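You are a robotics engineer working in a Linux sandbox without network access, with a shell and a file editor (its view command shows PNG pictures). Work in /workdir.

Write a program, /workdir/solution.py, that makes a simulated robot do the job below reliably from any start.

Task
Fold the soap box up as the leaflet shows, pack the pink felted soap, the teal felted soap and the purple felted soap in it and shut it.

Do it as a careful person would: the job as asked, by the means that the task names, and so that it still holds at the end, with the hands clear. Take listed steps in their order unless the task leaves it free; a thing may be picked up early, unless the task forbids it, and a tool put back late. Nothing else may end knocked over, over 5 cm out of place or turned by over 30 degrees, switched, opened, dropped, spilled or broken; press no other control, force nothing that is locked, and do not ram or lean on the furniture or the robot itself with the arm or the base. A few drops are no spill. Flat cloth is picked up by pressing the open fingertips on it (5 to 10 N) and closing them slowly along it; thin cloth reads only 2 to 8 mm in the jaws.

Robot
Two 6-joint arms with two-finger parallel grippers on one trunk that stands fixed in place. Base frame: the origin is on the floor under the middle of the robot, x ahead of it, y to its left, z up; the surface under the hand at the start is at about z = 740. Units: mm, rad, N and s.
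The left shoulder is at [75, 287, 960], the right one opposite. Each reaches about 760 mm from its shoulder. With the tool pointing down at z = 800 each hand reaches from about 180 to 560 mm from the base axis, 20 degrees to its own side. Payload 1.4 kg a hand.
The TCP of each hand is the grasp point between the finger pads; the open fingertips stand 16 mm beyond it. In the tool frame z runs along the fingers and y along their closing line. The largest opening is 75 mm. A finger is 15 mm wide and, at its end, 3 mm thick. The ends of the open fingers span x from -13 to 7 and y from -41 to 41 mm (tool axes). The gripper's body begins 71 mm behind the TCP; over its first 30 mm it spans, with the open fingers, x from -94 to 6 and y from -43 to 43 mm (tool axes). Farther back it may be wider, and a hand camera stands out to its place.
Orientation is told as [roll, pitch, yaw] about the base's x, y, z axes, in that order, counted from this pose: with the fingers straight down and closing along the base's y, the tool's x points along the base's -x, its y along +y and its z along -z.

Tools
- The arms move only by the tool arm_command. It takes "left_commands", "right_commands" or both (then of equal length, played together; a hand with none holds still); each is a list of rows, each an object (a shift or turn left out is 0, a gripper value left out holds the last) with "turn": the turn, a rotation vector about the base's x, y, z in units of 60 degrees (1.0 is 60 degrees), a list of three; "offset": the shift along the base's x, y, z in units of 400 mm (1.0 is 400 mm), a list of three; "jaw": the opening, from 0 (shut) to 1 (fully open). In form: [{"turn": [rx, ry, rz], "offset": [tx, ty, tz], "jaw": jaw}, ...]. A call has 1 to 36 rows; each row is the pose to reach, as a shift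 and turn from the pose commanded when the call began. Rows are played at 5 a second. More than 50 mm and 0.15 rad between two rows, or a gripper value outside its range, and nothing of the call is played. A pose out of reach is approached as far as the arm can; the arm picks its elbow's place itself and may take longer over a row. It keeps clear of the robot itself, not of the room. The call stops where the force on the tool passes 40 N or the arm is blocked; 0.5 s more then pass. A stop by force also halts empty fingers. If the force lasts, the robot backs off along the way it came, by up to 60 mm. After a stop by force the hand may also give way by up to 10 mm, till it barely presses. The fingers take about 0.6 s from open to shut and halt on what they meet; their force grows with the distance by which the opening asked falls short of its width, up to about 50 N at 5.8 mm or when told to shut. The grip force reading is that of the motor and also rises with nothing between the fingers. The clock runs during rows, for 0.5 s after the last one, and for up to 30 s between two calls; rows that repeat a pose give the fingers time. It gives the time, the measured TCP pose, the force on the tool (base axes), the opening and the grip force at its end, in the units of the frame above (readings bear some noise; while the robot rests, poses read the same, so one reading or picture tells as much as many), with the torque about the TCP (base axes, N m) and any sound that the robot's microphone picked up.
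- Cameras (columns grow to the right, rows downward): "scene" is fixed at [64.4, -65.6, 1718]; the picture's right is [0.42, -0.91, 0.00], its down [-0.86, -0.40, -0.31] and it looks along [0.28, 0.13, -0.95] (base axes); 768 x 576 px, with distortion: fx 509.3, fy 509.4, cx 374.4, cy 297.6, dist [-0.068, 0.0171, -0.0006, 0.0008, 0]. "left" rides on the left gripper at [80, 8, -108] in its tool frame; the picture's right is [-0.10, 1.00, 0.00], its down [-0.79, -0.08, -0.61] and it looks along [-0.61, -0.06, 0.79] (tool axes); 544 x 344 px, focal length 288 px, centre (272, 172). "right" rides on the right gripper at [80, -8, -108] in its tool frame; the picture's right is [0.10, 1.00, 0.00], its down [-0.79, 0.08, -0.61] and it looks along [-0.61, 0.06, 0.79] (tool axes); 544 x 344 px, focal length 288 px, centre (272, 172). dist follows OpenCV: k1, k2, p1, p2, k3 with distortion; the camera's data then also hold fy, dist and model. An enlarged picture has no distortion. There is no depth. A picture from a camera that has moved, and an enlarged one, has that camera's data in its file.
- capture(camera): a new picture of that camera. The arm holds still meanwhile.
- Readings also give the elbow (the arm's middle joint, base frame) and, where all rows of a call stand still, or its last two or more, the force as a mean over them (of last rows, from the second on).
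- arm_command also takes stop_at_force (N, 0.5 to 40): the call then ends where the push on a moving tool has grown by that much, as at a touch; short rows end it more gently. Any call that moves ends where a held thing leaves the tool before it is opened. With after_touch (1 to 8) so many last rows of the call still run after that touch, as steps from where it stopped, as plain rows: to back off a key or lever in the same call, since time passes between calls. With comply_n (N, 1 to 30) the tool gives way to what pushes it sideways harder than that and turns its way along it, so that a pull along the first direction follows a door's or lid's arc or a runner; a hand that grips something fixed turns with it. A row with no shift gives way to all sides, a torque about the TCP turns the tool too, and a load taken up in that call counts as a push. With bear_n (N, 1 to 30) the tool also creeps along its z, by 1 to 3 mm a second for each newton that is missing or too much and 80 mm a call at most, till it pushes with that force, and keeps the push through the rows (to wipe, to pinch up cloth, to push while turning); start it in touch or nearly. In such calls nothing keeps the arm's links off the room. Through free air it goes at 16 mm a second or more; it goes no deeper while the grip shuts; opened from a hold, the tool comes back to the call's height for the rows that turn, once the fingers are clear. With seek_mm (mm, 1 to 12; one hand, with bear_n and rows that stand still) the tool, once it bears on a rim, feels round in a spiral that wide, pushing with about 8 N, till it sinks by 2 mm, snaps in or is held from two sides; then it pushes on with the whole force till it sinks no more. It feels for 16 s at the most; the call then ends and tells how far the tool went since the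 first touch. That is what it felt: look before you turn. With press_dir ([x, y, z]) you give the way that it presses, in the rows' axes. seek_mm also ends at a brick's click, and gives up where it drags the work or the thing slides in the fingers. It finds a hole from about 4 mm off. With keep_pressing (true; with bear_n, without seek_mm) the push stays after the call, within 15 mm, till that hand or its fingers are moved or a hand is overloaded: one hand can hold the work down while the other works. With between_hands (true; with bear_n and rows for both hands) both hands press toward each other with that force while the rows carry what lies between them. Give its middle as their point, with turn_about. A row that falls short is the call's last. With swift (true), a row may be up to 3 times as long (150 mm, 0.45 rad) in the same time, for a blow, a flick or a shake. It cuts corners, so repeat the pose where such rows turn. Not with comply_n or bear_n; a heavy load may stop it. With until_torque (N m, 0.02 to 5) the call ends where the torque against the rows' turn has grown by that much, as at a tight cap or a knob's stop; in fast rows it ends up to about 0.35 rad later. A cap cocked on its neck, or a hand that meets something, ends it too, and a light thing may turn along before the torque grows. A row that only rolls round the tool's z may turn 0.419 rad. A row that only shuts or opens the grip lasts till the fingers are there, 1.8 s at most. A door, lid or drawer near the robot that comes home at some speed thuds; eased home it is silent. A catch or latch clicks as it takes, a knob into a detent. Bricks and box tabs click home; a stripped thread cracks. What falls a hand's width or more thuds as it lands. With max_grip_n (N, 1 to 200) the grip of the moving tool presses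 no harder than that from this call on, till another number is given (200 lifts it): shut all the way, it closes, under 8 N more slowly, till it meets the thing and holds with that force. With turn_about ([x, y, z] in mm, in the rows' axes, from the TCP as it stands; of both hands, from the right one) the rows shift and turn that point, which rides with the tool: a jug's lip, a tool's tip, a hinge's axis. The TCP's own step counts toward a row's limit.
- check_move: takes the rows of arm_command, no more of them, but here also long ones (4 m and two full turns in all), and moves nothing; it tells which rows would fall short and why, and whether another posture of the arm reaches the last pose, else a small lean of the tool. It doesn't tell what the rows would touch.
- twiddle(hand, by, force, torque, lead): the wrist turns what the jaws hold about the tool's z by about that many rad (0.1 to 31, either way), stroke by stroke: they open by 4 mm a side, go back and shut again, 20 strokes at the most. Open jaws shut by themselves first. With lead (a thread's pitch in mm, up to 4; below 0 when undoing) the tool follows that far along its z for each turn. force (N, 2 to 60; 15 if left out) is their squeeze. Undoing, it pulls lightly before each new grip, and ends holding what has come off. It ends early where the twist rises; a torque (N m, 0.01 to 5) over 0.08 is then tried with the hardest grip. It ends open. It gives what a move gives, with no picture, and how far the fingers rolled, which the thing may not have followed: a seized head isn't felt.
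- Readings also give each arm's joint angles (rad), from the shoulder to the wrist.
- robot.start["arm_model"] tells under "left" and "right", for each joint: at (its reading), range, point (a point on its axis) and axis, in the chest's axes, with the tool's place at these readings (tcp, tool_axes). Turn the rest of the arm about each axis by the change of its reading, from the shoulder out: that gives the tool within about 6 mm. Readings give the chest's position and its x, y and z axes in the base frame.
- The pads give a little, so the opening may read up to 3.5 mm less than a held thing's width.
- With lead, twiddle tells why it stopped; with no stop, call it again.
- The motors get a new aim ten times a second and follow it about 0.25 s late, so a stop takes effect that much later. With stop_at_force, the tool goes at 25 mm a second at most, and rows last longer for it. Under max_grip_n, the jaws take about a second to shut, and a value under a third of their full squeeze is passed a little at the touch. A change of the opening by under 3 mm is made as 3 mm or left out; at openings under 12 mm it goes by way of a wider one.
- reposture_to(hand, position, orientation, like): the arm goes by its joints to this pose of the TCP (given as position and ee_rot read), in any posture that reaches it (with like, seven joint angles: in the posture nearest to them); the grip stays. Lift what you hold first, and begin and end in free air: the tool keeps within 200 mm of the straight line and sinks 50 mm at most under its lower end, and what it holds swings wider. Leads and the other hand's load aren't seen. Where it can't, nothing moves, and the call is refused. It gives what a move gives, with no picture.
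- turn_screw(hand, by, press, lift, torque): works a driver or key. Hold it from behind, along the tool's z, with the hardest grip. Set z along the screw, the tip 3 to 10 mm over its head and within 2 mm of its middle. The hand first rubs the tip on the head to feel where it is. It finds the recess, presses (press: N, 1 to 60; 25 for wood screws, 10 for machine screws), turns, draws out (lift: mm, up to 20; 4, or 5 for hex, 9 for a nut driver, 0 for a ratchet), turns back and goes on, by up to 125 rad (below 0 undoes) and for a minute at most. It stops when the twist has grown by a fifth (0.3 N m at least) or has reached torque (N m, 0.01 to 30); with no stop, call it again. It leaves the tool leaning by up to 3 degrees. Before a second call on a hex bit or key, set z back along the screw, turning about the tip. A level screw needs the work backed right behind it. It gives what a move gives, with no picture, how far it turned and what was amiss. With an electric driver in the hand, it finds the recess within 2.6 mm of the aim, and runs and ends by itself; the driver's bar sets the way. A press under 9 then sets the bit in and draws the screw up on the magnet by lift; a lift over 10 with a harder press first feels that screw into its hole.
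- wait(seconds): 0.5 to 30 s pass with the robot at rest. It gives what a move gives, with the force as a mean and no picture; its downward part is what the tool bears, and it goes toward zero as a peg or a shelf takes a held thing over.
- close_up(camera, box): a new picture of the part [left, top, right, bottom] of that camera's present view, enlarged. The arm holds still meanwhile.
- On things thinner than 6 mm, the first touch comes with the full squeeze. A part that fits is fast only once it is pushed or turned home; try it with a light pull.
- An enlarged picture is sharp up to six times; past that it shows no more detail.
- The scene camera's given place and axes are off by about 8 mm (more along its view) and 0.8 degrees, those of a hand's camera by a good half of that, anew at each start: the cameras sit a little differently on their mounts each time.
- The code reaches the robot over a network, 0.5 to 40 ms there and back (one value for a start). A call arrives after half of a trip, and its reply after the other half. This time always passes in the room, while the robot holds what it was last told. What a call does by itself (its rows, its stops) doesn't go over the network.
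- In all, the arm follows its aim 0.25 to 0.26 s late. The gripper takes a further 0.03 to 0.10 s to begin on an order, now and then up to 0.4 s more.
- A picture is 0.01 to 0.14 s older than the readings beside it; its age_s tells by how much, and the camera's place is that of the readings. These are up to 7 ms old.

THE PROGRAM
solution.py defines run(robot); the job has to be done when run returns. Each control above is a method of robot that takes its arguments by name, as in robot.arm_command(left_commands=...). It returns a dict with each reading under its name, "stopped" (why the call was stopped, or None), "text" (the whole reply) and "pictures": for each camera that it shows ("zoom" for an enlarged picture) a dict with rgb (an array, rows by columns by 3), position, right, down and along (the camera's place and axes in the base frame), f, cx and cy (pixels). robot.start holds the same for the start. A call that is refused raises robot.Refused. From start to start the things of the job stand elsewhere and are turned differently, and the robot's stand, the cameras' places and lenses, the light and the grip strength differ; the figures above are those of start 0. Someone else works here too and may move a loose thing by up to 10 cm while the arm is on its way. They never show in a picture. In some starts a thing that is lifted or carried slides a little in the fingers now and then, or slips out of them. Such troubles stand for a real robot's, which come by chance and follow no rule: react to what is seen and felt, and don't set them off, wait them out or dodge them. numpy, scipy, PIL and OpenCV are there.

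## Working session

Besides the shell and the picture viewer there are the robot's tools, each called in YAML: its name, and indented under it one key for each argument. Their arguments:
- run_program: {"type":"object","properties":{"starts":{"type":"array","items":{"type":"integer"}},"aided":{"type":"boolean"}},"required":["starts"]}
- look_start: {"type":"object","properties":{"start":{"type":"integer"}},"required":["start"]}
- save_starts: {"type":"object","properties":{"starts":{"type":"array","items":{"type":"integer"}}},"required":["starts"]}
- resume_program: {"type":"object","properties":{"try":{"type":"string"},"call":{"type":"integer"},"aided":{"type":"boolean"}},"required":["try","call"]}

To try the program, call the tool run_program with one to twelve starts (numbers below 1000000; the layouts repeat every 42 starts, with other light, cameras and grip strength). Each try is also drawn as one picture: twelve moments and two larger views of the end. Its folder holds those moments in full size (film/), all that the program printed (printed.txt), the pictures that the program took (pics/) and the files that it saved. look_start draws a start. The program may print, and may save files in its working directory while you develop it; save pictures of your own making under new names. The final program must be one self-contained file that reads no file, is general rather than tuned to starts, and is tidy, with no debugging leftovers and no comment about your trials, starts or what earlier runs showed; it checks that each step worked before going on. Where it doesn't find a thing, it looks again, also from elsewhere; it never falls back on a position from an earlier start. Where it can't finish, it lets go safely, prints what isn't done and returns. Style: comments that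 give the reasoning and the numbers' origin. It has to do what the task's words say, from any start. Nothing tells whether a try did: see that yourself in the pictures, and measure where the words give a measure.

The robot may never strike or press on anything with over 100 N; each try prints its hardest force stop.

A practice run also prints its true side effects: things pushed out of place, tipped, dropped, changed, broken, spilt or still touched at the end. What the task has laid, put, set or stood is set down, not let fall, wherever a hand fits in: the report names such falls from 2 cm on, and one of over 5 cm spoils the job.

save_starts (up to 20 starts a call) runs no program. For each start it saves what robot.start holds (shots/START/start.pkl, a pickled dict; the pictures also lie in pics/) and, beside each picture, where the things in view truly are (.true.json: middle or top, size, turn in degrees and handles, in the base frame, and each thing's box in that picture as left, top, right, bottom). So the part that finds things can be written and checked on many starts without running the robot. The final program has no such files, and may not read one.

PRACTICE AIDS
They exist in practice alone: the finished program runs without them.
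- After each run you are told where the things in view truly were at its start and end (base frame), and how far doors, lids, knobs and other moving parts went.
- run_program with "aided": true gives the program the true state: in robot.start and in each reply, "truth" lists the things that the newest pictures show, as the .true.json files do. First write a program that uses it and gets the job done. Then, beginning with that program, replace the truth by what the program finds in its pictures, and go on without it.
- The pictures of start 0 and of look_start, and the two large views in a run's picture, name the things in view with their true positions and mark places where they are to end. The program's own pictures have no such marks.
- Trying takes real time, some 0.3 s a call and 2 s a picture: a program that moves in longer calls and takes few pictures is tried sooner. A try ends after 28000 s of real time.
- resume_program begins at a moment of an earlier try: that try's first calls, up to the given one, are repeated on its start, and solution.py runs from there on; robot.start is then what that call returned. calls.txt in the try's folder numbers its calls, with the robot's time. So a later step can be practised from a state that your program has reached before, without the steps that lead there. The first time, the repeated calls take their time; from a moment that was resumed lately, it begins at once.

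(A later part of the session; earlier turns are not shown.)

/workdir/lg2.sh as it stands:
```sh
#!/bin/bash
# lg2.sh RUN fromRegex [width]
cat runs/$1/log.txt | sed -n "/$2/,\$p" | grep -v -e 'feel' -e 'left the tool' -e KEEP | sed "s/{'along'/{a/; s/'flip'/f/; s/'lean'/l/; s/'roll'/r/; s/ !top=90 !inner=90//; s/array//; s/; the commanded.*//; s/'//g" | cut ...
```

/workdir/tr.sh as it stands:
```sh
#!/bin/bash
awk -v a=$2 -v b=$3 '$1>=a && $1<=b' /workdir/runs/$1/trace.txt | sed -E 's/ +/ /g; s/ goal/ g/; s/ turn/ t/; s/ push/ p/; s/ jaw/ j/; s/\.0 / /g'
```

```bash
cd /workdir && sed -n 1,360p src/f_fold.py
```

```text
# ---------------------------------------------------------------- what all steps share

def hover(rig, hand, pose, mm=20):
    """Brings one hand over its work and the other out of sight, and looks; not again if it has just done so."""
    goal = rig.goal[hand]
    if rig.fresh != hand or np.linalg.norm(goal.x - pose.x) > 25 or np.linalg.norm(rotvec(goal.R @ pose.R.T)) > 0.2:
        rig.park(OTHER[hand])
        rig.travel(hand, pose, jaw=75)
        rig.observe(hand, mm=mm)
        rig.fresh = hand


def look_again(rig, hand, place, unsure):
    """Judges these creases anew, from a viewpoint in which the fingers hide less."""
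    if poses := viewpoints(rig, hand, place):
        rig.travel(hand, poses[len(poses) // 2])
        rig.unsure = unsure
        rig.observe(hand)


def draw_out(rig, hand, opening=None, back=30, up=25):
    """Opens the fingers, takes the load off the arm and draws them out."""
    rig.holding.pop(hand, None)
    if opening is not None:
        rig.grip(hand, opening)
    here = rig.pose(hand)
    ends = [here.withdrawn(back, up), here.withdrawn(back + up), here.withdrawn(0, back + up), here.withdrawn(back / 2, up / 2)]
    rig.move(hand, here, max(ends, key=lambda end: min(joint_room(end.joints(hand)), 0)), speed=15)


def hold_down(rig, hand, way, press=18):
    """The blank weighs less than its creases push with: the other hand has to keep it on the table."""
    box = rig.box
    rig.travel(hand, way.pose(box, up=50), jaw=0)
    rig.move(hand, way.pose(box, up=8))
    rig.settle(hand)
    rig.move(hand, way.pose(box), way.pose(box, 4), way.pose(box, press), speed=5)
    rig.feel(hand)
    rig.holding[hand] = rig.goal[hand]


def pinch(rig, hand):
    """Shuts the fingers on the card, which then reads 2 mm thick."""
    if not 0.8 < rig.grip(hand, 0, rows=5) < 8:
        raise Mishap("the fingers have missed the card")


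def clamp(rig, hand, way):
    """Comes down astride a side wall and pinches it. Packed soaps lie 26 mm from the wall."""
    rig.move(hand, way.pose(rig.box, up=35), jaw=28 if rig.seated else 44)
    rig.move(hand, way.pose(rig.box))
    rig.settle(hand, 1.5)
    pinch(rig, hand)


def between(low, high):
    return np.arange(low, high + 1, 3.0)


# ---------------------------------------------------------------- making room

def overhang(box):
    """By how much the box stands out too far over the bench's edge.

    The base and the lid may by 22 mm. Of the flat blank the lid's middle has to lie on the bench, and so has
    the place 25 mm before the near wall, for the finger that prises it.
    """
    if max(box.angles["near"], box.angles["far"]) < 60:
        before = 25 + WALL * (box.angles["near"] < 25)
        return BENCH["edge"] - box.world([(-HALF - before, 0, 0), (-30, 215, 0)])[:, 0].min()
    return BENCH["edge"] - 22 - box.world([(-HALF, -HALF, 0), (-HALF, HALF, 0), (-82, 297, 0)])[:, 0].min()


def part_way(a, b, f):
    return Box(a.xy + (b.xy - a.xy) * f, a.yaw + (b.yaw - a.yaw) * f, a.angles)


def drag(rig, target, side):
    """Pinches a side wall and draws the box along by it, 3 mm lifted."""
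    def poses(way):
        return [way.pose(box, up=up) for box in (rig.box, target) for up in (0, 80)]

    options = [(cost, hand, Clamp(hinge)) for cost, hand, hinge in hinges(side, HANDS, (0, -30, 30))]
    obstacles = np.vstack([rig.fixtures, card_spheres(rig.box, side), card_spheres(target, side)])
    _, hand, way, _ = feasible(choose(options, poses, obstacles, 44), "moving the box")
    hover(rig, hand, way.pose(rig.box, up=90))
    box = rig.box
    clamp(rig, hand, way)
    rig.move(hand, *(way.pose(part_way(box, target, f), up=3) for f in np.linspace(0, 1, 5)), speed=8, rate=2)
    rig.settle(hand, 1.5)
    rig.move(hand, way.pose(target))
    rig.belief.put(target)
    rig.unsure[side,] = box.angles[side] + between(-3, 6)
    draw_out(rig, hand, 28 if rig.seated else 44, 0, 80)


def slide(rig, target):
    """Presses on the flat blank and slides it: the table holds it with 0.37 of the press, the fingers with 0.6."""
    def poses(way):
        pull = 3.7 * unit([*(target.xy - rig.box.xy), 0])
        return [way.pose(rig.box, up=110), way.pose(rig.box, 10, 0, pull), way.pose(target, 10, 0, pull)]

    options = [(way.tilt / 4, hand, way) for hand in HANDS
               for way in presses([(0, 0, CARD), (-45, 0, CARD), (0, 215, CARD)], (0, 14, 28), range(90, 271, 45))]
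    _, hand, way, _ = feasible(choose(options, poses, np.vstack([rig.fixtures, card_spheres(rig.box)]), 0), "moving the blank")
    hover(rig, hand, poses(way)[0])
    hold_down(rig, hand, way, 10)
    rig.move(hand, *poses(way)[1:], way.pose(target, 10), speed=6)
    moved = rig.pose(hand, rig.goal[hand].at).x - way.pose(rig.box).x
    rig.belief.put(Box(rig.box.xy + moved[:2], rig.box.yaw, rig.box.angles))
    draw_out(rig, hand, back=40)


def best_place(rig, margin, top, yaws):
    """A free place that the box can be slid to and whose margin is better than `top`, or None."""
    box, room = rig.box, free_bench(rig.look("scene"), rig.box, rig.bare)
    least, best, tried = min(room(card_points(box)).min() - 4, 20), None, []
    # Both arms work best on a box that lies square, a little to the left.
    scale = vec(1, 1.6, 0.3)
    for p in sorted(itertools.product(range(310, 560, 15), range(20, 290, 15), yaws),
                    key=lambda p: np.linalg.norm((vec(*p) - [385, 125, -4]) / scale)):
        place = Box(p[:2], p[2], box.angles)
        # The neighbours of a bad place are no better.
        if overhang(place) > 0 or any(np.linalg.norm((other - p) / scale) < min(-m, 26) for other, m in tried):
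            continue
        if all(room(card_points(part_way(box, place, f))).min() >= (20 if f == 1 else least) for f in (1, 0.75, 0.5, 0.25)):
            tried.append((vec(*p), margin(place, rig.fixtures)))
            if tried[-1][1] > top + 3:
                best, top = place, tried[-1][1]
            if top > 6 or len(tried) > 70:
                break
    log('room', len(tried), top, least, best and (best.xy, best.yaw))  #D
    return best


def make_room(rig, margin):
    """Moves the box to a free place where the arms have room for a step, if it is not at such a place."""
    for _ in range(2):
        box, home = rig.box, rig.home
        sides = [side for side in ("near", "far") if box.angles[side] > 60]
        top = min(margin(box, rig.fixtures), 15 - overhang(box) if sides else 1)
        # Once there is a wall to take it by, the box is kept near the best place that has been found.
        strayed = sides and (home is None or np.linalg.norm(box.xy - home.xy) > 35 or abs(box.yaw - home.yaw) > 9)
        if top > 0 and not strayed:
            return
        rig.park()
        rig.observe()
        box, best = rig.box, best_place(rig, margin, min(top, 0), range(-24, 25, 4) if sides else [box.yaw])
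        if sides:
            rig.home = best or box
        if best is None or (np.linalg.norm(best.xy - box.xy) < 8 and abs(best.yaw - box.yaw) < 2):
            return
        drag(rig, best, sides[0]) if sides else slide(rig, best)
        rig.park()
        rig.observe(mm=25)


# ---------------------------------------------------------------- folding a panel up from the table

ALONGS = (dict.fromkeys(("near", "far"), (0, -30, 30, -60, 60)) | dict.fromkeys(("near wing", "far wing"), (215, 200, 235))
          | dict.fromkeys(("top", "flap"), (0, -15, 15)))


def prise(rig, hand, hinge):
    """One fingertip presses beside the crease; the other grips the free edge, and the hand rolls it up.

    Only friction lifts the edge. That takes a grip of 11 N, which the inner tip holds under a press of 22 N.
    The edge may slip off, so the crease is given time to set on the way: the next stroke reaches deeper.
    """
    box = rig.box
    reach = hinge.edge(box)[0]
    wide, near = reach + 22, reach + 14
    rig.move(hand, hinge.pose(box, 15, 9, -3, wide), speed=10, jaw=wide)
    rig.settle(hand)
    rig.move(hand, *(hinge.pose(box, 15, 2.5, -3, wide, press, 0.3) for press in (0, 4)), speed=4)
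    rig.feel(hand)
    rig.grip(hand, near, rows=2)
    rig.move(hand, hinge.pose(box, 11, 2.5, -3, near, 4, 0.3), hinge.pose(box, 11, 2.5, -3, near, 22, 0.2, 3), speed=5)
    rig.feel(hand)
    opening = rig.grip(hand, 0, 11, 5)
    out = ['%.0f' % (opening - reach)]  #D
    for roll in np.minimum((8, 14, 21, 28, 35), hinge.roll):
        if rig.opening(hand) < reach - 10:
            break
        rig.move(hand, hinge.pose(box, max(opening - reach - 1, 3), 2.5 + roll / 25, roll, opening, 22, 0, 3), rate=1.5, speed=8)
        rig.feel(hand)
        rig.wait(2.5)
        out.append('%.0fN,%.0f,%.0f' % (rig.reading[hand + "_gripper_force"], hinge.felt(rig, hand)[0], rig.opening(hand) - reach))  #D
    log('R', hinge.name, hand[0], hinge.flip, hinge.lean, *out)  #D
    rig.move(hand, rig.pose(hand, rig.goal[hand].at), speed=20, rate=10)
    rig.grip(hand, reach + 14)
    rig.move(hand, hinge.pose(box, 6, 8, 14, reach + 14), rate=5)
    draw_out(rig, hand)


def stand_up(rig, hand, hinge):
    """Closes on a prised panel close to its crease, which stands it up; returns how high the tips then are."""
    box = rig.box
    opening = min(hinge.edge(box)[0] + 25, 75)
    rig.move(hand, hinge.pose(box, 10, 9, -5, opening), speed=10, jaw=opening)
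    rig.settle(hand)
    rig.move(hand, hinge.pose(box, 9, 4, -5, opening, 2), speed=4)
    jaws = np.linspace(opening, 12, 8)[1:]
    rig.follow(hand, [hinge.pose(box, 3 + 6 * w / opening, 4 + 6 * (1 - w / opening), -5, w, 2) for w in jaws], jaws)
    pinch(rig, hand)
    return float(np.clip(hinge.felt(rig, hand)[1], 4, 40))


def bend(rig, hand, hinge, height, roll):
    """Rolls a pinched panel over its crease, holds it there and brings it back upright."""
    def at(angle, press=2.5):
        return hinge.pose(rig.box, height * sin(angle) + 1.4 * cos(angle), height * cos(angle), angle, 2.5, press)

    rig.move(hand, *map(at, np.linspace(0, roll, 4)), speed=8)
    rig.wait(4)
    rig.move(hand, at(roll / 2, 2), at(0, 1), rate=6)


def overbend(rig, hand, hinge):
    bend(rig, hand, hinge, stand_up(rig, hand, hinge), hinge.roll + 3)
    draw_out(rig, hand, 56)


def flattening(hinge, box, goal):
    """Where the inner tip stands, and the hand's roll for each opening as the outer tip takes a panel to `goal`.

    The outer tip creeps toward the crease on its way. Its friction then pushes down; the other way round,
    it would push the inner tip off its place.
    """
    width = hinge.end[1]
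    inward = min(width + 4, 65 - hinge.edge(box)[0])
    tips = np.array([vec(0, CARD / 2) + width * np.interp(a, [72, 160], [0.8, 0.62]) * heading(a) + 1.5 * heading(a - 90)
                     for a in np.linspace(goal, 72, 30)]) - [inward, 4]
    widths, rolls = np.linalg.norm(tips, axis=1), np.degrees(np.arctan2(tips[:, 1], -tips[:, 0]))
    # The jaws take steps of 3 mm.
    jaws = np.linspace(75, widths[0], int((75 - widths[0]) / 3.05) + 1)
    return inward, jaws, np.interp(jaws, widths, rolls)


def flatten(rig, hand, hinge, goal):
    """One fingertip stands well inside the crease; the other, rolled up above it, draws the panel in and down."""
    box, press = rig.box, 22
    inward, jaws, rolls = flattening(hinge, box, goal)
    shares = np.linspace(0, 1, len(jaws)) ** 2
    poses = [hinge.pose(box, inward, 4, roll, w, press, share / 2, 1 + share) for w, roll, share in zip(jaws, rolls, shares)]
    rig.move(hand, hinge.pose(box, inward, hinge.end[1] + 15, 4, 75), hinge.pose(box, inward, 9, 4, 75), speed=10)
    rig.settle(hand)
    rig.move(hand, *(hinge.pose(box, inward, 2.5, 4, 75, f) for f in (0, 4, press)), speed=4)
    rig.feel(hand)
    for pose in (rig.goal[hand].toward(poses[0], 0.5), poses[0]):
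        rig.move(hand, pose, rate=3)
        rig.feel(hand)
    # The jaws are a row ahead of the arm.
    rig.follow(hand, poses[1:] + poses[-1:] * 3, np.r_[jaws, [jaws[-1]] * 2])
    rig.wait(10)
    truth(rig, f'flat {goal} {hinge.felt(rig, hand)} {hinge.felt(rig, hand, 1)}', hand)  #D
    rig.follow(hand, [pose.pushing(-EZ * 14) for pose in poses[::-1]], jaws[::-1])
    rig.move(hand, hinge.pose(box, inward, 5, 15, 75), jaw=75)
    draw_out(rig, hand)


def plan_stroke(box, fixtures, name, stroke, plain=False, futile=Counter()):
    """A `plain` stroke is made with the full roll and no lean. A finger that has been `futile` gives way to another."""
    def poses(hinge):
        inward = hinge.end[1] + 4
        ends = {prise: [(10, 2, -3, 64, 22, 0.2, 3), (8, 4, hinge.roll, 56, 22, 0, 3)],
                overbend: [(10, 4, -5, 64, 3), (8, 8, hinge.roll + 3, 0, 2.5)],
                flatten: [(inward, 2, 4, 75, 22), (inward, 4, 28, 75, 22, 0, 1), (inward, 4, 37, 42, 22, 0.2, 2)]}
        return [hinge.pose(box, *end) for end in ends[stroke]] + [hinge.above(box)]

    # A leaning fingertip meets the flat card's edge with its corner and rides over it.
    leans = (0,) if plain else (0, 7, -7) if stroke is prise else LEANS
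    options = hinges(name, HANDS, ALONGS[name], leans, (35,) if plain or stroke is flatten else (35, 27, 20))
    options = [(cost + 9 * bool(stroke is prise and hinge.lean) + 4 * futile[name, stroke.__name__, hand, hinge.flip], hand, hinge)
               for cost, hand, hinge in options]
    return choose(options, poses, np.vstack([fixtures, card_spheres(box, name)]))


def work_panel(rig, name, stroke, *arguments):
    """Looks, makes one stroke and looks at what it has done."""
    make_room(rig, lambda box, fixtures: plan_stroke(box, fixtures, name, stroke).margin)
    _, hand, hinge, _ = feasible(plan_stroke(rig.box, rig.fixtures, name, stroke, futile=rig.futile), "the " + name)
    finger = name, stroke.__name__, hand, hinge.flip
    rig.futile[finger] += 1
    hover(rig, hand, hinge.above(rig.box))
    angle = rig.box.angles[name]
    rig.unsure[name,] = between(0, max(angle, 25) + 33 if stroke is prise else 105)
    for ear in (name + " front ear", name + " back ear"):
        # The ears of a flattened wall meet the card below and are bent outward.
        if ear in PANELS and stroke is flatten:
            rig.unsure[ear,] = between(-45, 9)
    stroke(rig, hand, hinge, *arguments)
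    hover(rig, hand, hinge.above(rig.box))
    rig.futile[finger] -= rig.box.angles[name] > angle + 4


def prise_up(rig, name, angle):
    """Prises until the panel's edge stands high enough for a finger to get under it."""
    misses = 0
    while (before := rig.box.angles[name]) < angle - misses:
        if misses == 4:
            raise Mishap("the " + name + " panel does not come off the table")
        work_panel(rig, name, prise)
        misses += rig.box.angles[name] < before + 3


def fold_upright(rig, name):
    """Makes a side wall or a wing stay near a right angle. Under 65 degrees, flattening would meet it edge on."""
    # A wing has to lean in a little to find its way into the box. The front wall draws the sides up by their ears.
    goals, enough = ([170, 165, 160], 86) if "wing" in name else ([156, 152], 81)
    for _ in range(6):
        if rig.box.angles[name] < 65:
            prise_up(rig, name, 25)
            work_panel(rig, name, overbend)
        elif goals and (rig.box.angles[name] < enough or name not in rig.flattened):
            work_panel(rig, name, flatten, goals.pop())
            rig.flattened.add(name)
    if rig.box.angles[name] < enough - 4:
        raise Mishap("the " + name + " panel does not stay up")


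def fold_sides(rig):
    """The side wall that the arms reach better comes first; it is then the handle to move the box by."""
    def comfort(side, box, fixtures):
        return min(plan_stroke(box, fixtures, side, stroke, True).margin for stroke in (prise, overbend)) - 5

    sides = sorted(("near", "far"), key=lambda side: (rig.box.angles[side] < 8, comfort(side, rig.box, rig.fixtures) < 0))
    if rig.box.angles[sides[0]] < 8:
        make_room(rig, functools.partial(comfort, sides[0]))
    for side in sides:
        fold_upright(rig, side)


# ---------------------------------------------------------------- the ears

class Sweep(Press):
    """Shut fingertips, 28 mm above the table, push an ear round at 40 mm from its crease."""

    def __init__(self, name, tilt, away, spin):
        self.far, self.back = 1 if "far" in name else -1, 1 if "back" in name else -1
        super().__init__(vec(HALF * self.far, 83.2 * self.back, 28), tilt, away, spin)

    def way(self, angle):
        return vec(-self.far * sin(angle), self.back * cos(angle), 0)

    def at(self, box, offset, force=np.zeros(3)):
        return Pose(box.world(self.spot + offset), self.axes(box), force=box.R @ force)

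    def behind(self, box, angle, force=0, clear=0):
        """A hand that leans over the ear meets its upper edge, 19 mm above the tips."""
        normal = self.way(angle + 90)
        clear += 7 + max(level(self.away) @ normal, 0) * 19 * np.tan(np.radians(self.tilt))
        return self.at(box, self.way(angle) * 40 - normal * clear, normal * force)

    def above(self, box, angle):
        return self.behind(box, angle, clear=14).shifted(EZ * 85)
```

```bash
cd /workdir && ./lg2.sh 101_start2 'STEP 7' 220 | head -70
```

```text
STEP 7 the back wall
plan the flap 8.5 left {a: -15, f: 1, l: 0, r: 35}
558   seen 422 176 -12   0.87 | (422 175 -12) 
R flap l 1 0 11 8N,10,11 10N,10,10 9N,9,9 9N,10,9 7N,11,8
584   seen 421 173 -12 flap=23  0.88 | (422 173 -12) flap=22
plan the back wall 14.7 left [{a: 0, f: 1, l: -15, r: 35}, [88, 10, 10]] {tilt: 30, away: -90, spin: 150}
587   seen 422 173 -12   0.87 | (422 173 -12) 
605 back up (422 172 -12) top=88 back=88 flap=4 lid=9
613   seen 422 172 -12 back=4 lid=1 flap=43  0.88 | (422 173 -12) back=5 flap=42 lid=-1
STEP 8 the near wing
plan the near wing 10.0 left {a: 200, f: 1, l: 0, r: 35}
616   seen 421 172 -12   0.89 | (422 173 -12) 
R near wing l 1 0 14 7N,10,14 7N,10,13 10N,9,12 7N,9,11 6N,8,9
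642   seen 422 172 -12 NW=25  0.88 | (424 173 -12) NW=26
plan the near wing 11.5 left {a: 200, f: 1, l: 0, r: 27}
660   seen 423 165 -12 NW=65  0.88 | (429 170 -12) back=8 NW=65
plan the near wing 10.0 left {a: 215, f: -1, l: -15, r: 35}
663   seen 424 164 -12   0.85 | (429 170 -12) 
675 flat 160 [14.  12.5] [-9.3 23.4] (438 159 -16 tilt 8) NW=37
681   seen 440 159 -15 NW=53  0.74 | (439 160 -16 tilt 6) NW=52
683   seen 443 165 -15   0.62 | (439 160 -16 tilt 6) 
room 1 10.3 15.6 (([385., 125.]), -4.0)
plan moving the box 17.5 left {a: 0, f: 1, l: 0, r: 35}
687   seen 438 159 -16   0.69 | (439 160 -16 tilt 6) 
703   seen 382 116 -5 near=93  0.23 | (387 124 -5) 
MISHAP 703 the box is not as expected
704   seen 382 116 -5 near=93  0.23 | (387 124 -5) 
find_box 0.9 [384. 128.] -6
706   seen 382 116 -5 near=92  0.24 | (387 124 -5) 
MISHAP 706 the box is not as expected
707   seen 382 116 -5 near=92  0.24 | (387 124 -5) 
find_box 0.9 [384. 128.] -6
709   seen 382 116 -5 near=92  0.24 | (387 124 -5) 
MISHAP 709 the box is not as expected
710   seen 382 116 -5 near=92  0.24 | (387 124 -5) 
find_box 0.9 [384. 128.] -6
712   seen 382 116 -5 near=92  0.24 | (387 124 -5) 
MISHAP 712 the box is not as expected
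713   seen 382 116 -5 near=92  0.24 | (387 124 -5) 
find_box 0.9 [384. 128.] -6
715   seen 382 116 -5 near=92  0.23 | (387 124 -5) 
MISHAP 715 the box is not as expected
GIVEUP the box is not as expected
```

```bash
cd /workdir && sed -n 360,690p src/f_fold.py
```

```text
def plan_ear(box, fixtures, name):
    hand, start = "right" if "front" in name else "left", box.angles[name]

    def poses(sweep):
        return [sweep.above(box, min(start, 0)), sweep.behind(box, start, clear=14), sweep.behind(box, 80, 1),
                sweep.behind(box, 160, 2), sweep.above(box, 60)]

    sweeps = [Sweep(name, *way) for way in itertools.product((10, 22, 34, 44), range(0, 360, 45), range(0, 360, 30))]
    # At the end the hand should lean away from the ear, and the fingers' straight edge should face it.
    options = [(s.tilt / 10 + max(level(s.away) @ s.way(240), 0) * s.tilt / 5 + 2 - 2 * s.axes(Box((0, 0), 0))[:, 0] @ s.way(240),
                hand, s) for s in sweeps if level(s.away)[1] * SIDE[hand] < 0.1]
    side, end = PANELS[name][0], SIDE[hand]
    clamps = [Clamp(Hinge(side, along * end, flip, lean * end * (1 if side == "near" else -1)))
              for along, lean, flip in itertools.product((35, 55, 15), (28, 40, 15), (1, -1))]
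    return choose(options, poses, fixtures, 0, [Partner(OTHER[hand], box, fixtures, clamps, 10, [side])], 50)


def fold_ear(rig, name):
    """Pushes an ear round. The other hand holds its wall: tilting inward, it would jam the ear on the card below."""
    # The back wall would jam on an ear that stands out. A front ear has to spring against its wall,
    # or the inner wall comes down on top of it.
    goal, enough = (137, 72) if "front" in name else (160, 84)
    for extra in (0, 8, 16):
        if rig.box.angles[name] > enough:
            return
        make_room(rig, lambda box, fixtures: plan_ear(box, fixtures, name).margin)
        _, hand, sweep, (holder,) = feasible(plan_ear(rig.box, rig.fixtures, name), "the " + name)
        hover(rig, hand, sweep.above(rig.box, min(rig.box.angles[name], 0)))
        box, other, start = rig.box, OTHER[hand], rig.box.angles[name]
        rig.unsure = unsure = {(PANELS[name][0],): between(78, 96), (name,): between(-45, 108)}
        rig.travel(other, holder.pose(box, up=50), jaw=44)
        clamp(rig, other, holder)
        rig.move(other, holder.pose(box, 10), speed=5)
        rig.holding[other] = rig.goal[other]
        rig.move(hand, sweep.above(box, start), jaw=0)
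        rig.move(hand, sweep.behind(box, start, clear=16), speed=15)
        rig.settle(hand, 2)
        rig.move(hand, *(sweep.behind(box, a, max(a, 0) / 130) for a in np.linspace(start, goal + extra, 14)), speed=8)
        rig.wait(6)
        truth(rig, f'swept {box.local(rig.pose(hand).x) - box.local(rig.goal[hand].x)}', hand)  #D
        rig.move(hand, *(sweep.behind(box, a) for a in (140, 110, 80, 60)), sweep.above(box, 60))
        rig.move(other, rig.pose(other))
        draw_out(rig, other, 30, 30, 30)
        hover(rig, hand, sweep.above(rig.box, 0))
        if rig.box.angles[name] < enough:
            look_again(rig, hand, rig.box.world(sweep.spot), unsure)
    if rig.box.angles[name] < enough - 6:
        raise Mishap("the " + name + " does not stay in")


# ---------------------------------------------------------------- the front wall

FRONT = ("front", "top", "inner")
# How the three creases may stand: prised, pinched or carried, sprung back from the slots, or locked.
FRONT_STATES = ([(0, top, 0) for top in between(0, 45)] + [(front, 12, 18) for front in between(0, 72)]
                + [(front, top, 2 * top) for front in between(39, 69) for top in range(16, 45, 5)]
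                + [(front, 90, 90) for front in np.arange(84, 97, 1.5)])
# The outer fingertip's height on the wall, the hand's roll outward, the opening and the push inward, as the
# inner finger takes the inner wall over the top and down. While that passes the ears the push is light:
# each degree that the wall leans in swings them in by eight.
ROLL = [(25, 55, 56, 3.5), (25, 45, 51, 2.5), (26, 30, 44, 2), (27, 15, 38, 2), (27, 5, 33, 3), (24, 0, 26, 4.5),
        (21, 0, 19, 5), (20, 0, 13, 3)]
LOCKED = dict.fromkeys(FRONT + ("near", "far", "near front ear", "far front ear"), 90)


def carry_front(hinge, box, depth, count=20):
    """The pinched inner wall stays upright while it draws the front wall up."""
    return [hinge.tip(box, vec(0, CARD / 2 + depth) + WALL * heading(a) + 7 * heading(a / 2 + 45), 0, 0, 0,
                      heading(a + 90) * min(a / 10, 3)) for a in np.linspace(0, 85, count)]


def on_front(hinge, box, height, roll, opening, force=(0, 0), outside=1.4):
    """The outer fingertip is on the standing front wall, or that far outside it."""
    return hinge.tip(box, (-outside, height), -roll, opening, 1, force)


class Ridge(Press):
    """The middle of the fingertips' 14 mm edge presses on the front wall's top, near one of its ends."""

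    def __init__(self, u, tilt, away, twist):
        super().__init__((u, -81, 53), tilt, away, away + twist)
        _, self.across, self.slope = abs(self.axes(Box((0, 0), 0))[:, 0])

    def pose(self, box, press=0, up=0):
        return Pose(box.world(self.spot) + EZ * up, self.axes(box), force=-EZ * press)


# The top is 7 mm wide. An edge that lies nearly level across it meets its highest line and stays on it.
RIDGES = [Ridge(*way) for way in itertools.product((73, -66), (25, 35, 15, 43), range(30, 151, 15), range(0, 360, 20))]
RIDGES = sorted((way for way in RIDGES if way.across > 0.55 and way.slope < 0.32), key=lambda way: way.slope - way.across / 2)


def plan_front(box, fixtures):
    def poses(hinge):
        return ([hinge.above(box), *carry_front(hinge, box, 25, 3), on_front(hinge, box, *ROLL[0][:3], outside=88)]
                + [on_front(hinge, box, *stage[:3], (4, -7)) for stage in (ROLL[0], ROLL[3], (8, 0, 10))])

    ridge = Partner("left", box.changed(LOCKED), fixtures, RIDGES, 28, NAMES[1:], slice(-1, None))
    return choose(hinges("front", ["right"], leans=(24, -24, 32, -32, 15, -15)), poses, fixtures, 50,
                  [base_holder("left", box, fixtures), ridge], 22)


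def raise_front(rig, hinge):
    poses = carry_front(hinge, rig.box, max(stand_up(rig, "right", Hinge("top", 0, hinge.flip, hinge.lean)) - 8, 0))
    rig.move("right", *poses)
    rig.wait(5)
    truth(rig, 'carried', 'right')  #D
    rig.move("right", *poses[:10:-1], poses[11].pushing())
    draw_out(rig, "right", 30, 60, 0)


def roll_front(rig, hinge):
    """The outer finger pushes the wall up against the ears; the inner one comes over and closes on it.

    Returns whether the inner wall has got down past the ears. One that is creased from an earlier try
    would go down before them, so then the outer finger first stands the wall up by itself.
    """
    box, wall, more, down, creased = rig.box, -1.4, 0, 3, "inner" in rig.flattened

    def stand(height, roll, opening, push, short=0):
        return on_front(hinge, box, height, roll, opening, (push, -down * bool(push)), short - wall)

    start = stand(*ROLL[0][:3], 0, 87)
    rig.travel("right", start.withdrawn(15, 15), jaw=75 if creased else ROLL[0][2])
    rig.move("right", start, speed=8)
    if creased:
        rig.move("right", *(hinge.tip(box, 35 * heading(a) + 1.4 * heading(a - 90), -ROLL[0][1], 75, 1, push * heading(a + 90))
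                            for a, push in ((45, 0), (55, 1.5), (70, 2.5), (90, 3))), speed=6)
        truth(rig, f'stood {hinge.felt(rig, "right", 1)}', 'right')  #D
        rig.move("right", stand(*ROLL[0]), jaw=ROLL[0][2], speed=5)
    # The wrist gives 6 mm to a newton and the tip rises as it does: aimed short of the wall, it would go over the top.
    for k in range(3):
        if k or not creased:
            rig.move("right", stand(*ROLL[0][:3], 0, 22), stand(*ROLL[0]), speed=8)
        short = hinge.felt(rig, "right", 1)[0] - wall
        truth(rig, f'touch {hinge.felt(rig, "right", 1)}', 'right')  #D
        wall = np.clip(wall + short * (short > -2), -5, 10)
        if short < 4:
            break
    for height, roll, opening, push in ROLL[1:]:
        for _ in range(4):
            pose = stand(height, roll, opening, push + more)
            rig.move("right", pose, jaw=opening, rate=3, speed=6)
            inward, up = hinge.felt(rig, "right", 1)
            # The card lifts the hand, and the wall may lean out: both are answered in the next move.
            down = np.clip(-rig.push("right", pose.at)[2], 3, 12 if roll else 16)
            more += inward < wall - 4 and more < 3
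            if up < height + 7 and inward > wall - 4:
                break
        truth(rig, f'roll {roll} {opening} {hinge.felt(rig, "right", 1)} {down:.0f} {more}', 'right')  #D
        if up > 42:
            return False
        if roll < 10:
            rig.flattened.add("inner")
    rig.grip("right", 0, 12, 6)
    # Without the holder, a level push would slide the box away.
    rig.move("right", rig.pose("right", pose.at).pushing(-EZ * 5))
    return rig.opening("right") < 14


def lock_front(rig, ridge):
    """A light grip holds the tabs over their slots, and a press on the wall's top sends them in.

    A hard grip draws the tabs to the slots more surely, but it holds the top up.
    """
    def at(press, up=0):
        pose = ridge.pose(rig.box, press, up)
        return pose.shifted(rig.box.R @ EY * aside, pose.force)

    aside, missed = 0, True
    for press in (22, 28, 28, 28, 28):
        if missed:
            # The roll shifts the box, and the left arm errs in its own way in this posture.
            draw_out(rig, "left", back=40)
            rig.travel("left", at(0, 45))
            rig.belief.angles |= dict(zip(FRONT, (90, 52, 120)))
            rig.unsure, unsure = {}, rig.unsure
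            with contextlib.suppress(Mishap):
                rig.observe("left", mm=12)
            rig.unsure = unsure
        # Fingers that slide off the top land hard enough to stop the call.
        with contextlib.suppress(Mishap):
            rig.move("left", at(0, 10))
            rig.settle("left")
            rig.move("left", at(2), at(press), speed=4)
            truth(rig, f'ridge {press} {rig.box.local(rig.pose("left").x)} {rig.opening("right")}', 'right')  #D
            for opening, force in ((0, 30), (13, 12), (0, 10)):
                if "click" not in rig.heard and rig.box.local(rig.pose("left").x)[2] > 44:
                    rig.grip("right", opening, force, 5)
                    truth(rig, f'jaws {opening} {force} {rig.opening("right")}', 'right')  #D
        _, across, up = rig.box.local(rig.pose("left").x) - ridge.spot
        missed = up < -5 or abs(across - aside) > 5
        if missed:
            aside -= np.clip(across - aside, -3, 3)
            rig.grip("right", 0, 10, 5)
        else:
            rig.move("left", rig.pose("left"), at(0, 10), speed=6)
        if "click" in rig.heard or rig.opening("right") > 14:
            return


def fold_front(rig):
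    """The tabs may also stand on the base and hold by friction: only their click tells that they are in."""
    for _ in range(5):
        if rig.box.angles["top"] > 70 and "click" in rig.heard:
            rig.belief.angles |= LOCKED
            return
        if rig.box.angles["front"] < 15:
            prise_up(rig, "top", 23)
        make_room(rig, lambda box, fixtures: plan_front(box, fixtures).margin)
        _, hand, hinge, (holder, ridge) = feasible(plan_front(rig.box, rig.fixtures), "the front wall")
        # The wrist is bent far for the roll, and its errors in that posture show only in a look from there.
        low = on_front(hinge, rig.box, 85, 50, 75, outside=115)
        if joint_room(q := low.joints(hand)) > 0.03 and rig.clearance(hand, q, rig.obstacles(hand)) > 12:
            hover(rig, hand, low)
        hover(rig, hand, hinge.above(rig.box))
        hold_down(rig, "left", holder)
        rig.unsure[FRONT] = FRONT_STATES
        if rig.box.angles["front"] < 25:
            raise_front(rig, hinge)
            rig.belief.angles |= dict(zip(FRONT, (40, 12, 18)))
        keep(rig, 'raised%d' % rig.robot.n)  #D
        if roll_front(rig, hinge):
            keep(rig, 'rolled%d' % rig.robot.n)  #D
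            lock_front(rig, ridge)
        rig.belief.angles |= LOCKED if "click" in rig.heard else dict.fromkeys(FRONT, 90)
        # A wall that is not locked springs back as the jaws open, and would push the box away.
        draw_out(rig, "right", 30 if "click" in rig.heard else 60, 60, 0)
        draw_out(rig, "left", back=40)
        hover(rig, hand, hinge.above(rig.box), 30)
    raise Mishap("the tabs do not stay in their slots")


# ---------------------------------------------------------------- the back wall and the lid

LID = 163.5
BACK = ("back", "lid")


def by_flap(hinge, box, depth, back, lid, roll, force=0):
    """The fingers pinch the flap `depth` mm from its crease, with the back wall and the lid at these angles."""
    place = vec(WALL + LID, CARD / 2) + WALL * heading(back) + LID * heading(back + lid) + depth * heading(90 + roll)
    return hinge.tip(box, place, roll, 0, 0, heading(back + lid + 90) * force)


def lid_arc(hinge, box, depth, end, force, count):
    """From the table to `end`: the back wall's angle, the lid's and the hand's roll."""
    return [by_flap(hinge, box, depth, *angles, force * min(angles[0] / 20, 1))
            for angles in np.linspace((0, 0, 0), end, count)]


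def plan_lift(box, fixtures, ends, bent, floor=CARD):
    """The left hand lifts the lid to the first of the `ends` that it can; the right one holds the box."""
    def poses(site):
        hinge, end = site
        return [hinge.above(box), by_flap(hinge, box, 10, 0, 0, bent), *lid_arc(hinge, box, 10, end, 1.2, 5)]

    options = [(cost + 3 * k, hand, (hinge, end)) for cost, hand, hinge in hinges("flap", ["left"])
               for k, end in enumerate(ends)]
    return choose(options, poses, fixtures, 30, [base_holder("right", box, fixtures, floor)])


def plan_back(box, fixtures):
    return plan_lift(box, fixtures, [(90, 22, 15), (88, 10, 10), (80, 10, 10)], 0)


def fold_back(rig):
    """Carries the back wall up by the lid's flap, to crease it, and lays the lid down again for its wings."""
    prise_up(rig, "flap", 22)
    make_room(rig, lambda box, fixtures: plan_back(box, fixtures).margin)
    _, hand, (hinge, end), (holder,) = feasible(plan_back(rig.box, rig.fixtures), "the back wall")
    hover(rig, hand, hinge.above(rig.box))
    hold_down(rig, "right", holder)
    rig.unsure = {BACK: [(a, a / 2) for a in between(0, 24)], ("flap",): between(9, 84)}
    poses = lid_arc(hinge, rig.box, stand_up(rig, hand, hinge) - 1, end, 1.2, 30)
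    rig.move(hand, *poses, speed=20)
    rig.wait(3)
    truth(rig, 'back up', 'scene')  #D
    if rig.opening(hand) < 0.8:
        raise Mishap("the flap has slipped from the fingers")
    rig.move(hand, *(pose.pushing(-0.3 * pose.force) for pose in poses[::-1]), speed=20)
    draw_out(rig, hand, 56)
    draw_out(rig, "right", back=40)
    hover(rig, hand, hinge.above(rig.box))


def plan_flap(box, fixtures, floor=CARD):
    # The hand rolls with the lid, so that the flap keeps its 72 degrees.
    return plan_lift(box, fixtures, [(back, back / 8, back * 9 / 8 - 18) for back in (75, 65, 55)], 40, floor)


def lid_height(box):
    return box.point("lid", 0, 297)[2]


def fold_flap(rig, floor=CARD):
    """Bends the flap in and lifts the lid by it, so that it stays high enough for a finger to get under it.

    The flap is left at about 74 degrees: its spring against the front wall is what keeps the lid shut.
    """
    for _ in range(3):
        if lid_height(rig.box) > 22 and rig.box.angles["flap"] > 55:
            return
        prise_up(rig, "flap", 22)
        make_room(rig, room_to_finish)
        _, hand, (hinge, end), (holder,) = feasible(plan_flap(rig.box, rig.fixtures, floor), "the lid")
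        hover(rig, hand, hinge.above(rig.box))
        hold_down(rig, "right", holder, 18 if floor < 5 else 10)
        rig.unsure = {BACK: [(a, lid) for a in between(0, 60) for lid in (a / 8, a / 2)], ("flap",): between(30, 90)}
        height = stand_up(rig, hand, hinge)
        bend(rig, hand, hinge, height, 40)
        rig.belief.angles["flap"] = 74
        poses = lid_arc(hinge, rig.box, height - 1, end, 0.8, 16)
        rig.move(hand, *poses, speed=20)
        rig.wait(6)
        truth(rig, 'lid up', 'scene')  #D
        rig.move(hand, *poses[:6:-1], poses[6].pushing(), speed=20)
        draw_out(rig, hand, 40, 50, 0)
        draw_out(rig, "right", back=40)
        rig.park()
        rig.observe()
    if lid_height(rig.box) < 18:
        raise Mishap("the lid does not stay off the table")
```

View /workdir/runs/101_start2/film.png

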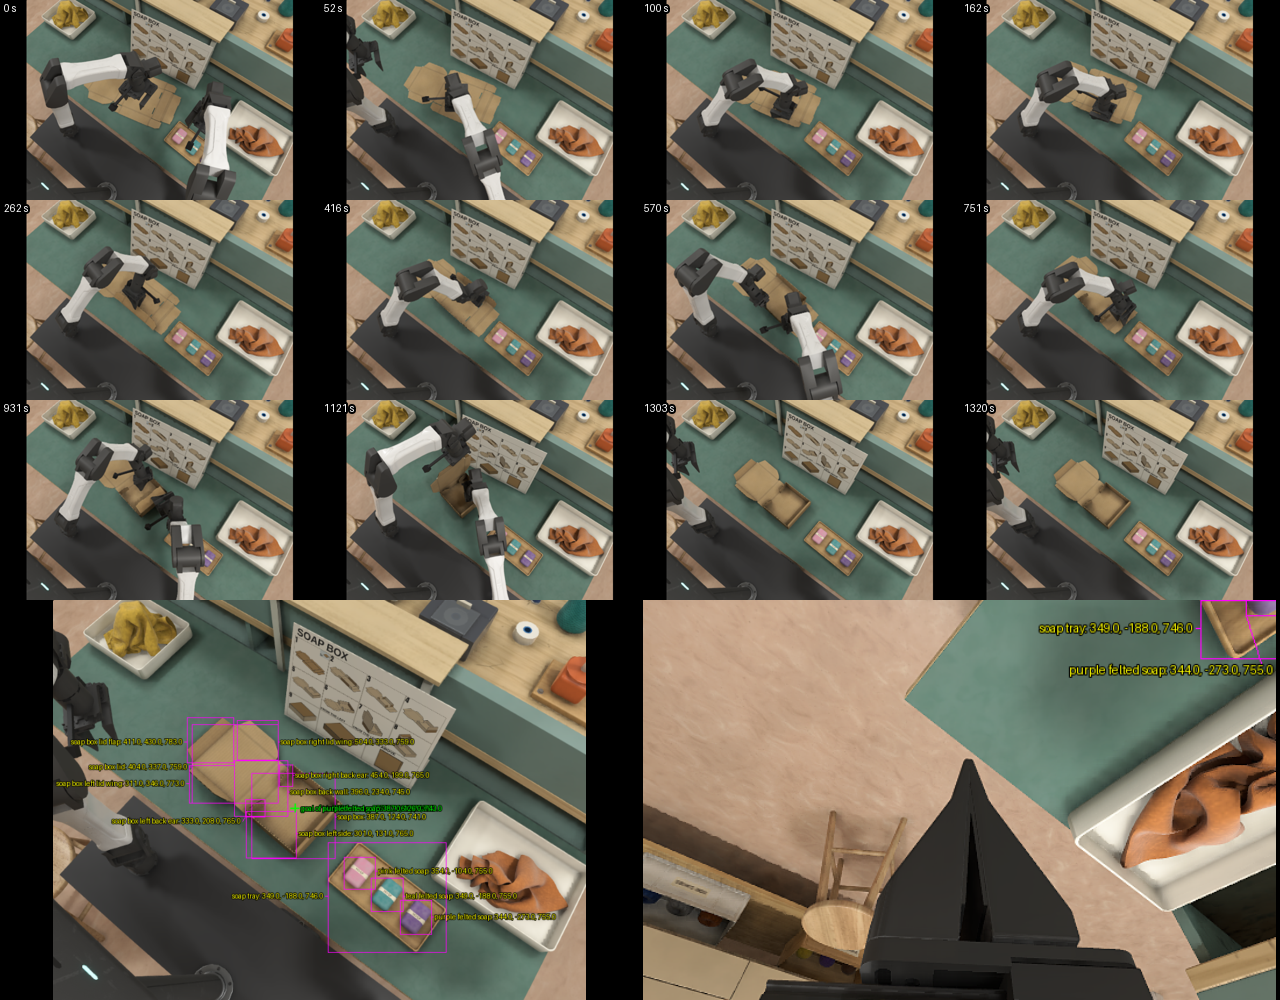

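```bash
cd /workdir && cat pic.py v.py | head -60; ls runs/101_start2/ | tr '\n' ' ' | cut -c1-1500; grep -n "edge" runs/101_start2/log.txt; ./tr.sh 101_start2 640 682 | cut -c1-190
```

```text
import sys,glob,cv2,numpy as np,os
# pic.py RUN call... : the pictures taken by these calls (capture/close_up), in a grid
run=sys.argv[1];calls=[l.split() for l in open(f'runs/{run}/calls.txt')]
files=sorted(glob.glob(f'runs/{run}/pics/*.png'),key=lambda f:int(os.path.basename(f).split('_')[0]))
shots=[int(c[0]) for c in calls if c[-1] in('capture','close_up')]
m=dict(zip(shots[::-1],files[::-1]));ims=[]
for n in sys.argv[2:]:
    im=cv2.imread(m[min(m,key=lambda k:abs(k-int(n)))]);ims.append(cv2.resize(im,None,fx=344/im.shape[0],fy=344/im.shape[0],interpolation=cv2.INTER_AREA))
rows=[np.hstack(ims[i:i+2]) for i in range(0,len(ims),2)];w=max(r.shape[1] for r in rows)
cv2.imwrite('o.png',np.vstack([np.pad(r,((0,0),(0,w-r.shape[1]),(0,0))) for r in rows]))
import sys,pickle,core,dev,cv2,numpy as np
G=vars(core);ims=[]
run=sys.argv[1]
for n in sys.argv[2:]:
    views,bd,unsure,T,tb=pickle.load(open(f'runs/{run}/v{int(n):04d}.pkl','rb'))
    views=[dev.unpack(v,core.View) for v in views]
    b=core.Belief();b.__dict__.update(bd)
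    new=b.followed(views,unsure,20,5)
    print({k:(round(new.angles[k]),round(T.get(k,-99))) for k in core.NAMES[1:] if abs(new.angles[k]-T.get(k,-99))>3 or any(k in u for u in unsure)})
    for v in views:
        v.correct(new.state);print(np.round(core.agreement(new.box,[v])),v.rgb.shape)
        dev.overlay(G,new.box,v,'o.png',1.5 if v.q is not None else 1);im=cv2.imread('o.png');ims.append(cv2.resize(im,None,fx=516/im.shape[0],fy=516/im.shape[0]))
rows=[np.hstack(ims[i:i+2]) for i in range(0,len(ims),2)];w=max(r.shape[1] for r in rows)
cv2.imwrite('o.png',np.vstack([np.pad(r,((0,0),(0,w-r.shape[1]),(0,0))) for r in rows]))
calls.txt film film.png log.txt pics printed.txt raised484.pkl rolled519.pkl s0.pkl s1.pkl s2.pkl s3.pkl s4.pkl s5.pkl s6.pkl s7.pkl solution.py trace.txt v0006.pkl v0037.pkl v0063.pkl v0089.pkl v0108.pkl v0110.pkl v0114.pkl v0131.pkl v0134.pkl v0151.pkl v0154.pkl v0180.pkl v0207.pkl v0233.pkl v0252.pkl v0269.pkl v0273.pkl v0293.pkl v0296.pkl v0320.pkl v0324.pkl v0347.pkl v0350.pkl v0374.pkl v0377.pkl v0408.pkl v0435.pkl v0461.pkl v0465.pkl v0523.pkl v0554.pkl v0558.pkl v0584.pkl v0587.pkl v0613.pkl v0616.pkl v0642.pkl v0660.pkl v0663.pkl v0681.pkl v0683.pkl v0687.pkl v0703.pkl v0704.pkl v0706.pkl v0707.pkl v0709.pkl v0710.pkl v0712.pkl v0713.pkl v0715.pkl 
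2: edge 176.0 0.7 [588. 184.] 4
10: edge 188.0 0.7 [604. 188.] 4
643 stand_up l g -72 200 9 off -2 0.3 -0.3 t -0.1 0.4 -0.2 F 0 0 0 p 0.4 -0.2 -0.3 j 60/60.9 0N |3|
647 stand_up l g -73 200 4 off -3 0.7 -0.1 t 0.2 0.6 0.3 F 0 0 -2 p 0.7 -0.3 -2.7 j 60/60.9 0N |6|
651 stand_up l g -77.8 200 8.8 off 0.8 1.6 7.4 t -0.5 -0.6 0 F 0 0 -2 p 1.3 -0.5 -6.8 j 12/11.9 8N |11|
652 pinch l g -77.8 200 8.8 off 11 2.1 12.7 t -0.7 -2.9 0.1 F 0 0 -2 p 0.7 -0.2 -8.3 j 0/3.7 11N |10|
653 bend l g -70.3 200 18.1 off 8.7 -0.5 1.1 t -0.1 -2.2 0.6 F 0 0 -2.5 p -1.3 0.1 -3.6 j 0/3.1 8N |10|
655 bend l g -80.6 200 20.9 off 5 1.4 0.1 t 0.4 -1.1 0.2 F 0 0 -1 p -0.6 0 -0.6 j 0/2.7 6N |5|
656 draw_out l g -80.6 200 20.9 off -0.5 0.5 -0.7 t -0.2 -0.4 0.4 F 0 0 -1 p 0 -0.1 -0.7 j 56/56.4 0N |2|
657 draw_out l g -82.6 200.6 75.2 off -0.3 -0.3 -0.7 t -0.2 0.1 -0.1 F 0 0 0 p -0 0.1 0.3 j 56/56.4 0N |3|
664 flatten l g -39.5 215 9 off -2.2 -1.5 -0.9 t -0 0.3 0.1 F 0 0 0 p 0.3 0.3 -0.2 j 75/75.1 0N |2|
669 flatten l g -39.5 215 2.5 off -3.7 -1.2 -3.7 t -0 0.5 -0 F 0 0 -22 p -0.2 -0.4 -20.6 j 75/74.8 0N |21|
670 feel l g -39.4 214.9 2.5 off -3.7 -1.2 -0.3 t -0.1 0.6 -0 F 0 0 -22 p 0.4 0.5 -22.9 j 75/74.8 0N |24|
671 flatten l g -39.4 214.9 3.2 off -1.9 -1.7 -0.1 t -0.6 0 0.2 F 0.5 -0 -22 p 0.7 0.3 -22.5 j 75/74.5 0N |22|
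672 flatten l g -39.4 214.9 4 off -2.1 -1.5 -0.1 t -0.6 0.4 0.4 F 1 -0 -22 p 1 0.1 -22.2 j 75/73.8 0N |23|
673 flatten l g -49.7 214.9 7.5 off -30.7 -4.8 9 t -0.9 6.6 0.7 F 2 -0 -22 p 3.1 0.6 -25.3 j 22/25.8 21N |24|
676 flatten l g -39.4 214.9 4 off -18.1 -2.8 0.2 t -0.5 3.9 0.2 F 0 0 -14 p 1.2 -0 -14.2 j 75/74.1 0N |14|
677 flatten l g -39.4 214.9 5 off -7.6 2.6 -0.6 t 1.3 1.5 0.7 F 0 0 0 p 0.8 -0.8 0.3 j 75/75.1 0N |4|
678 draw_out l g -74.1 215.3 69.5 off 0.3 0.2 -0.8 t 0.5 0.2 0 F 0 0 0 p -0 -0.2 0.4 j 75/75.1 0N |3|
```

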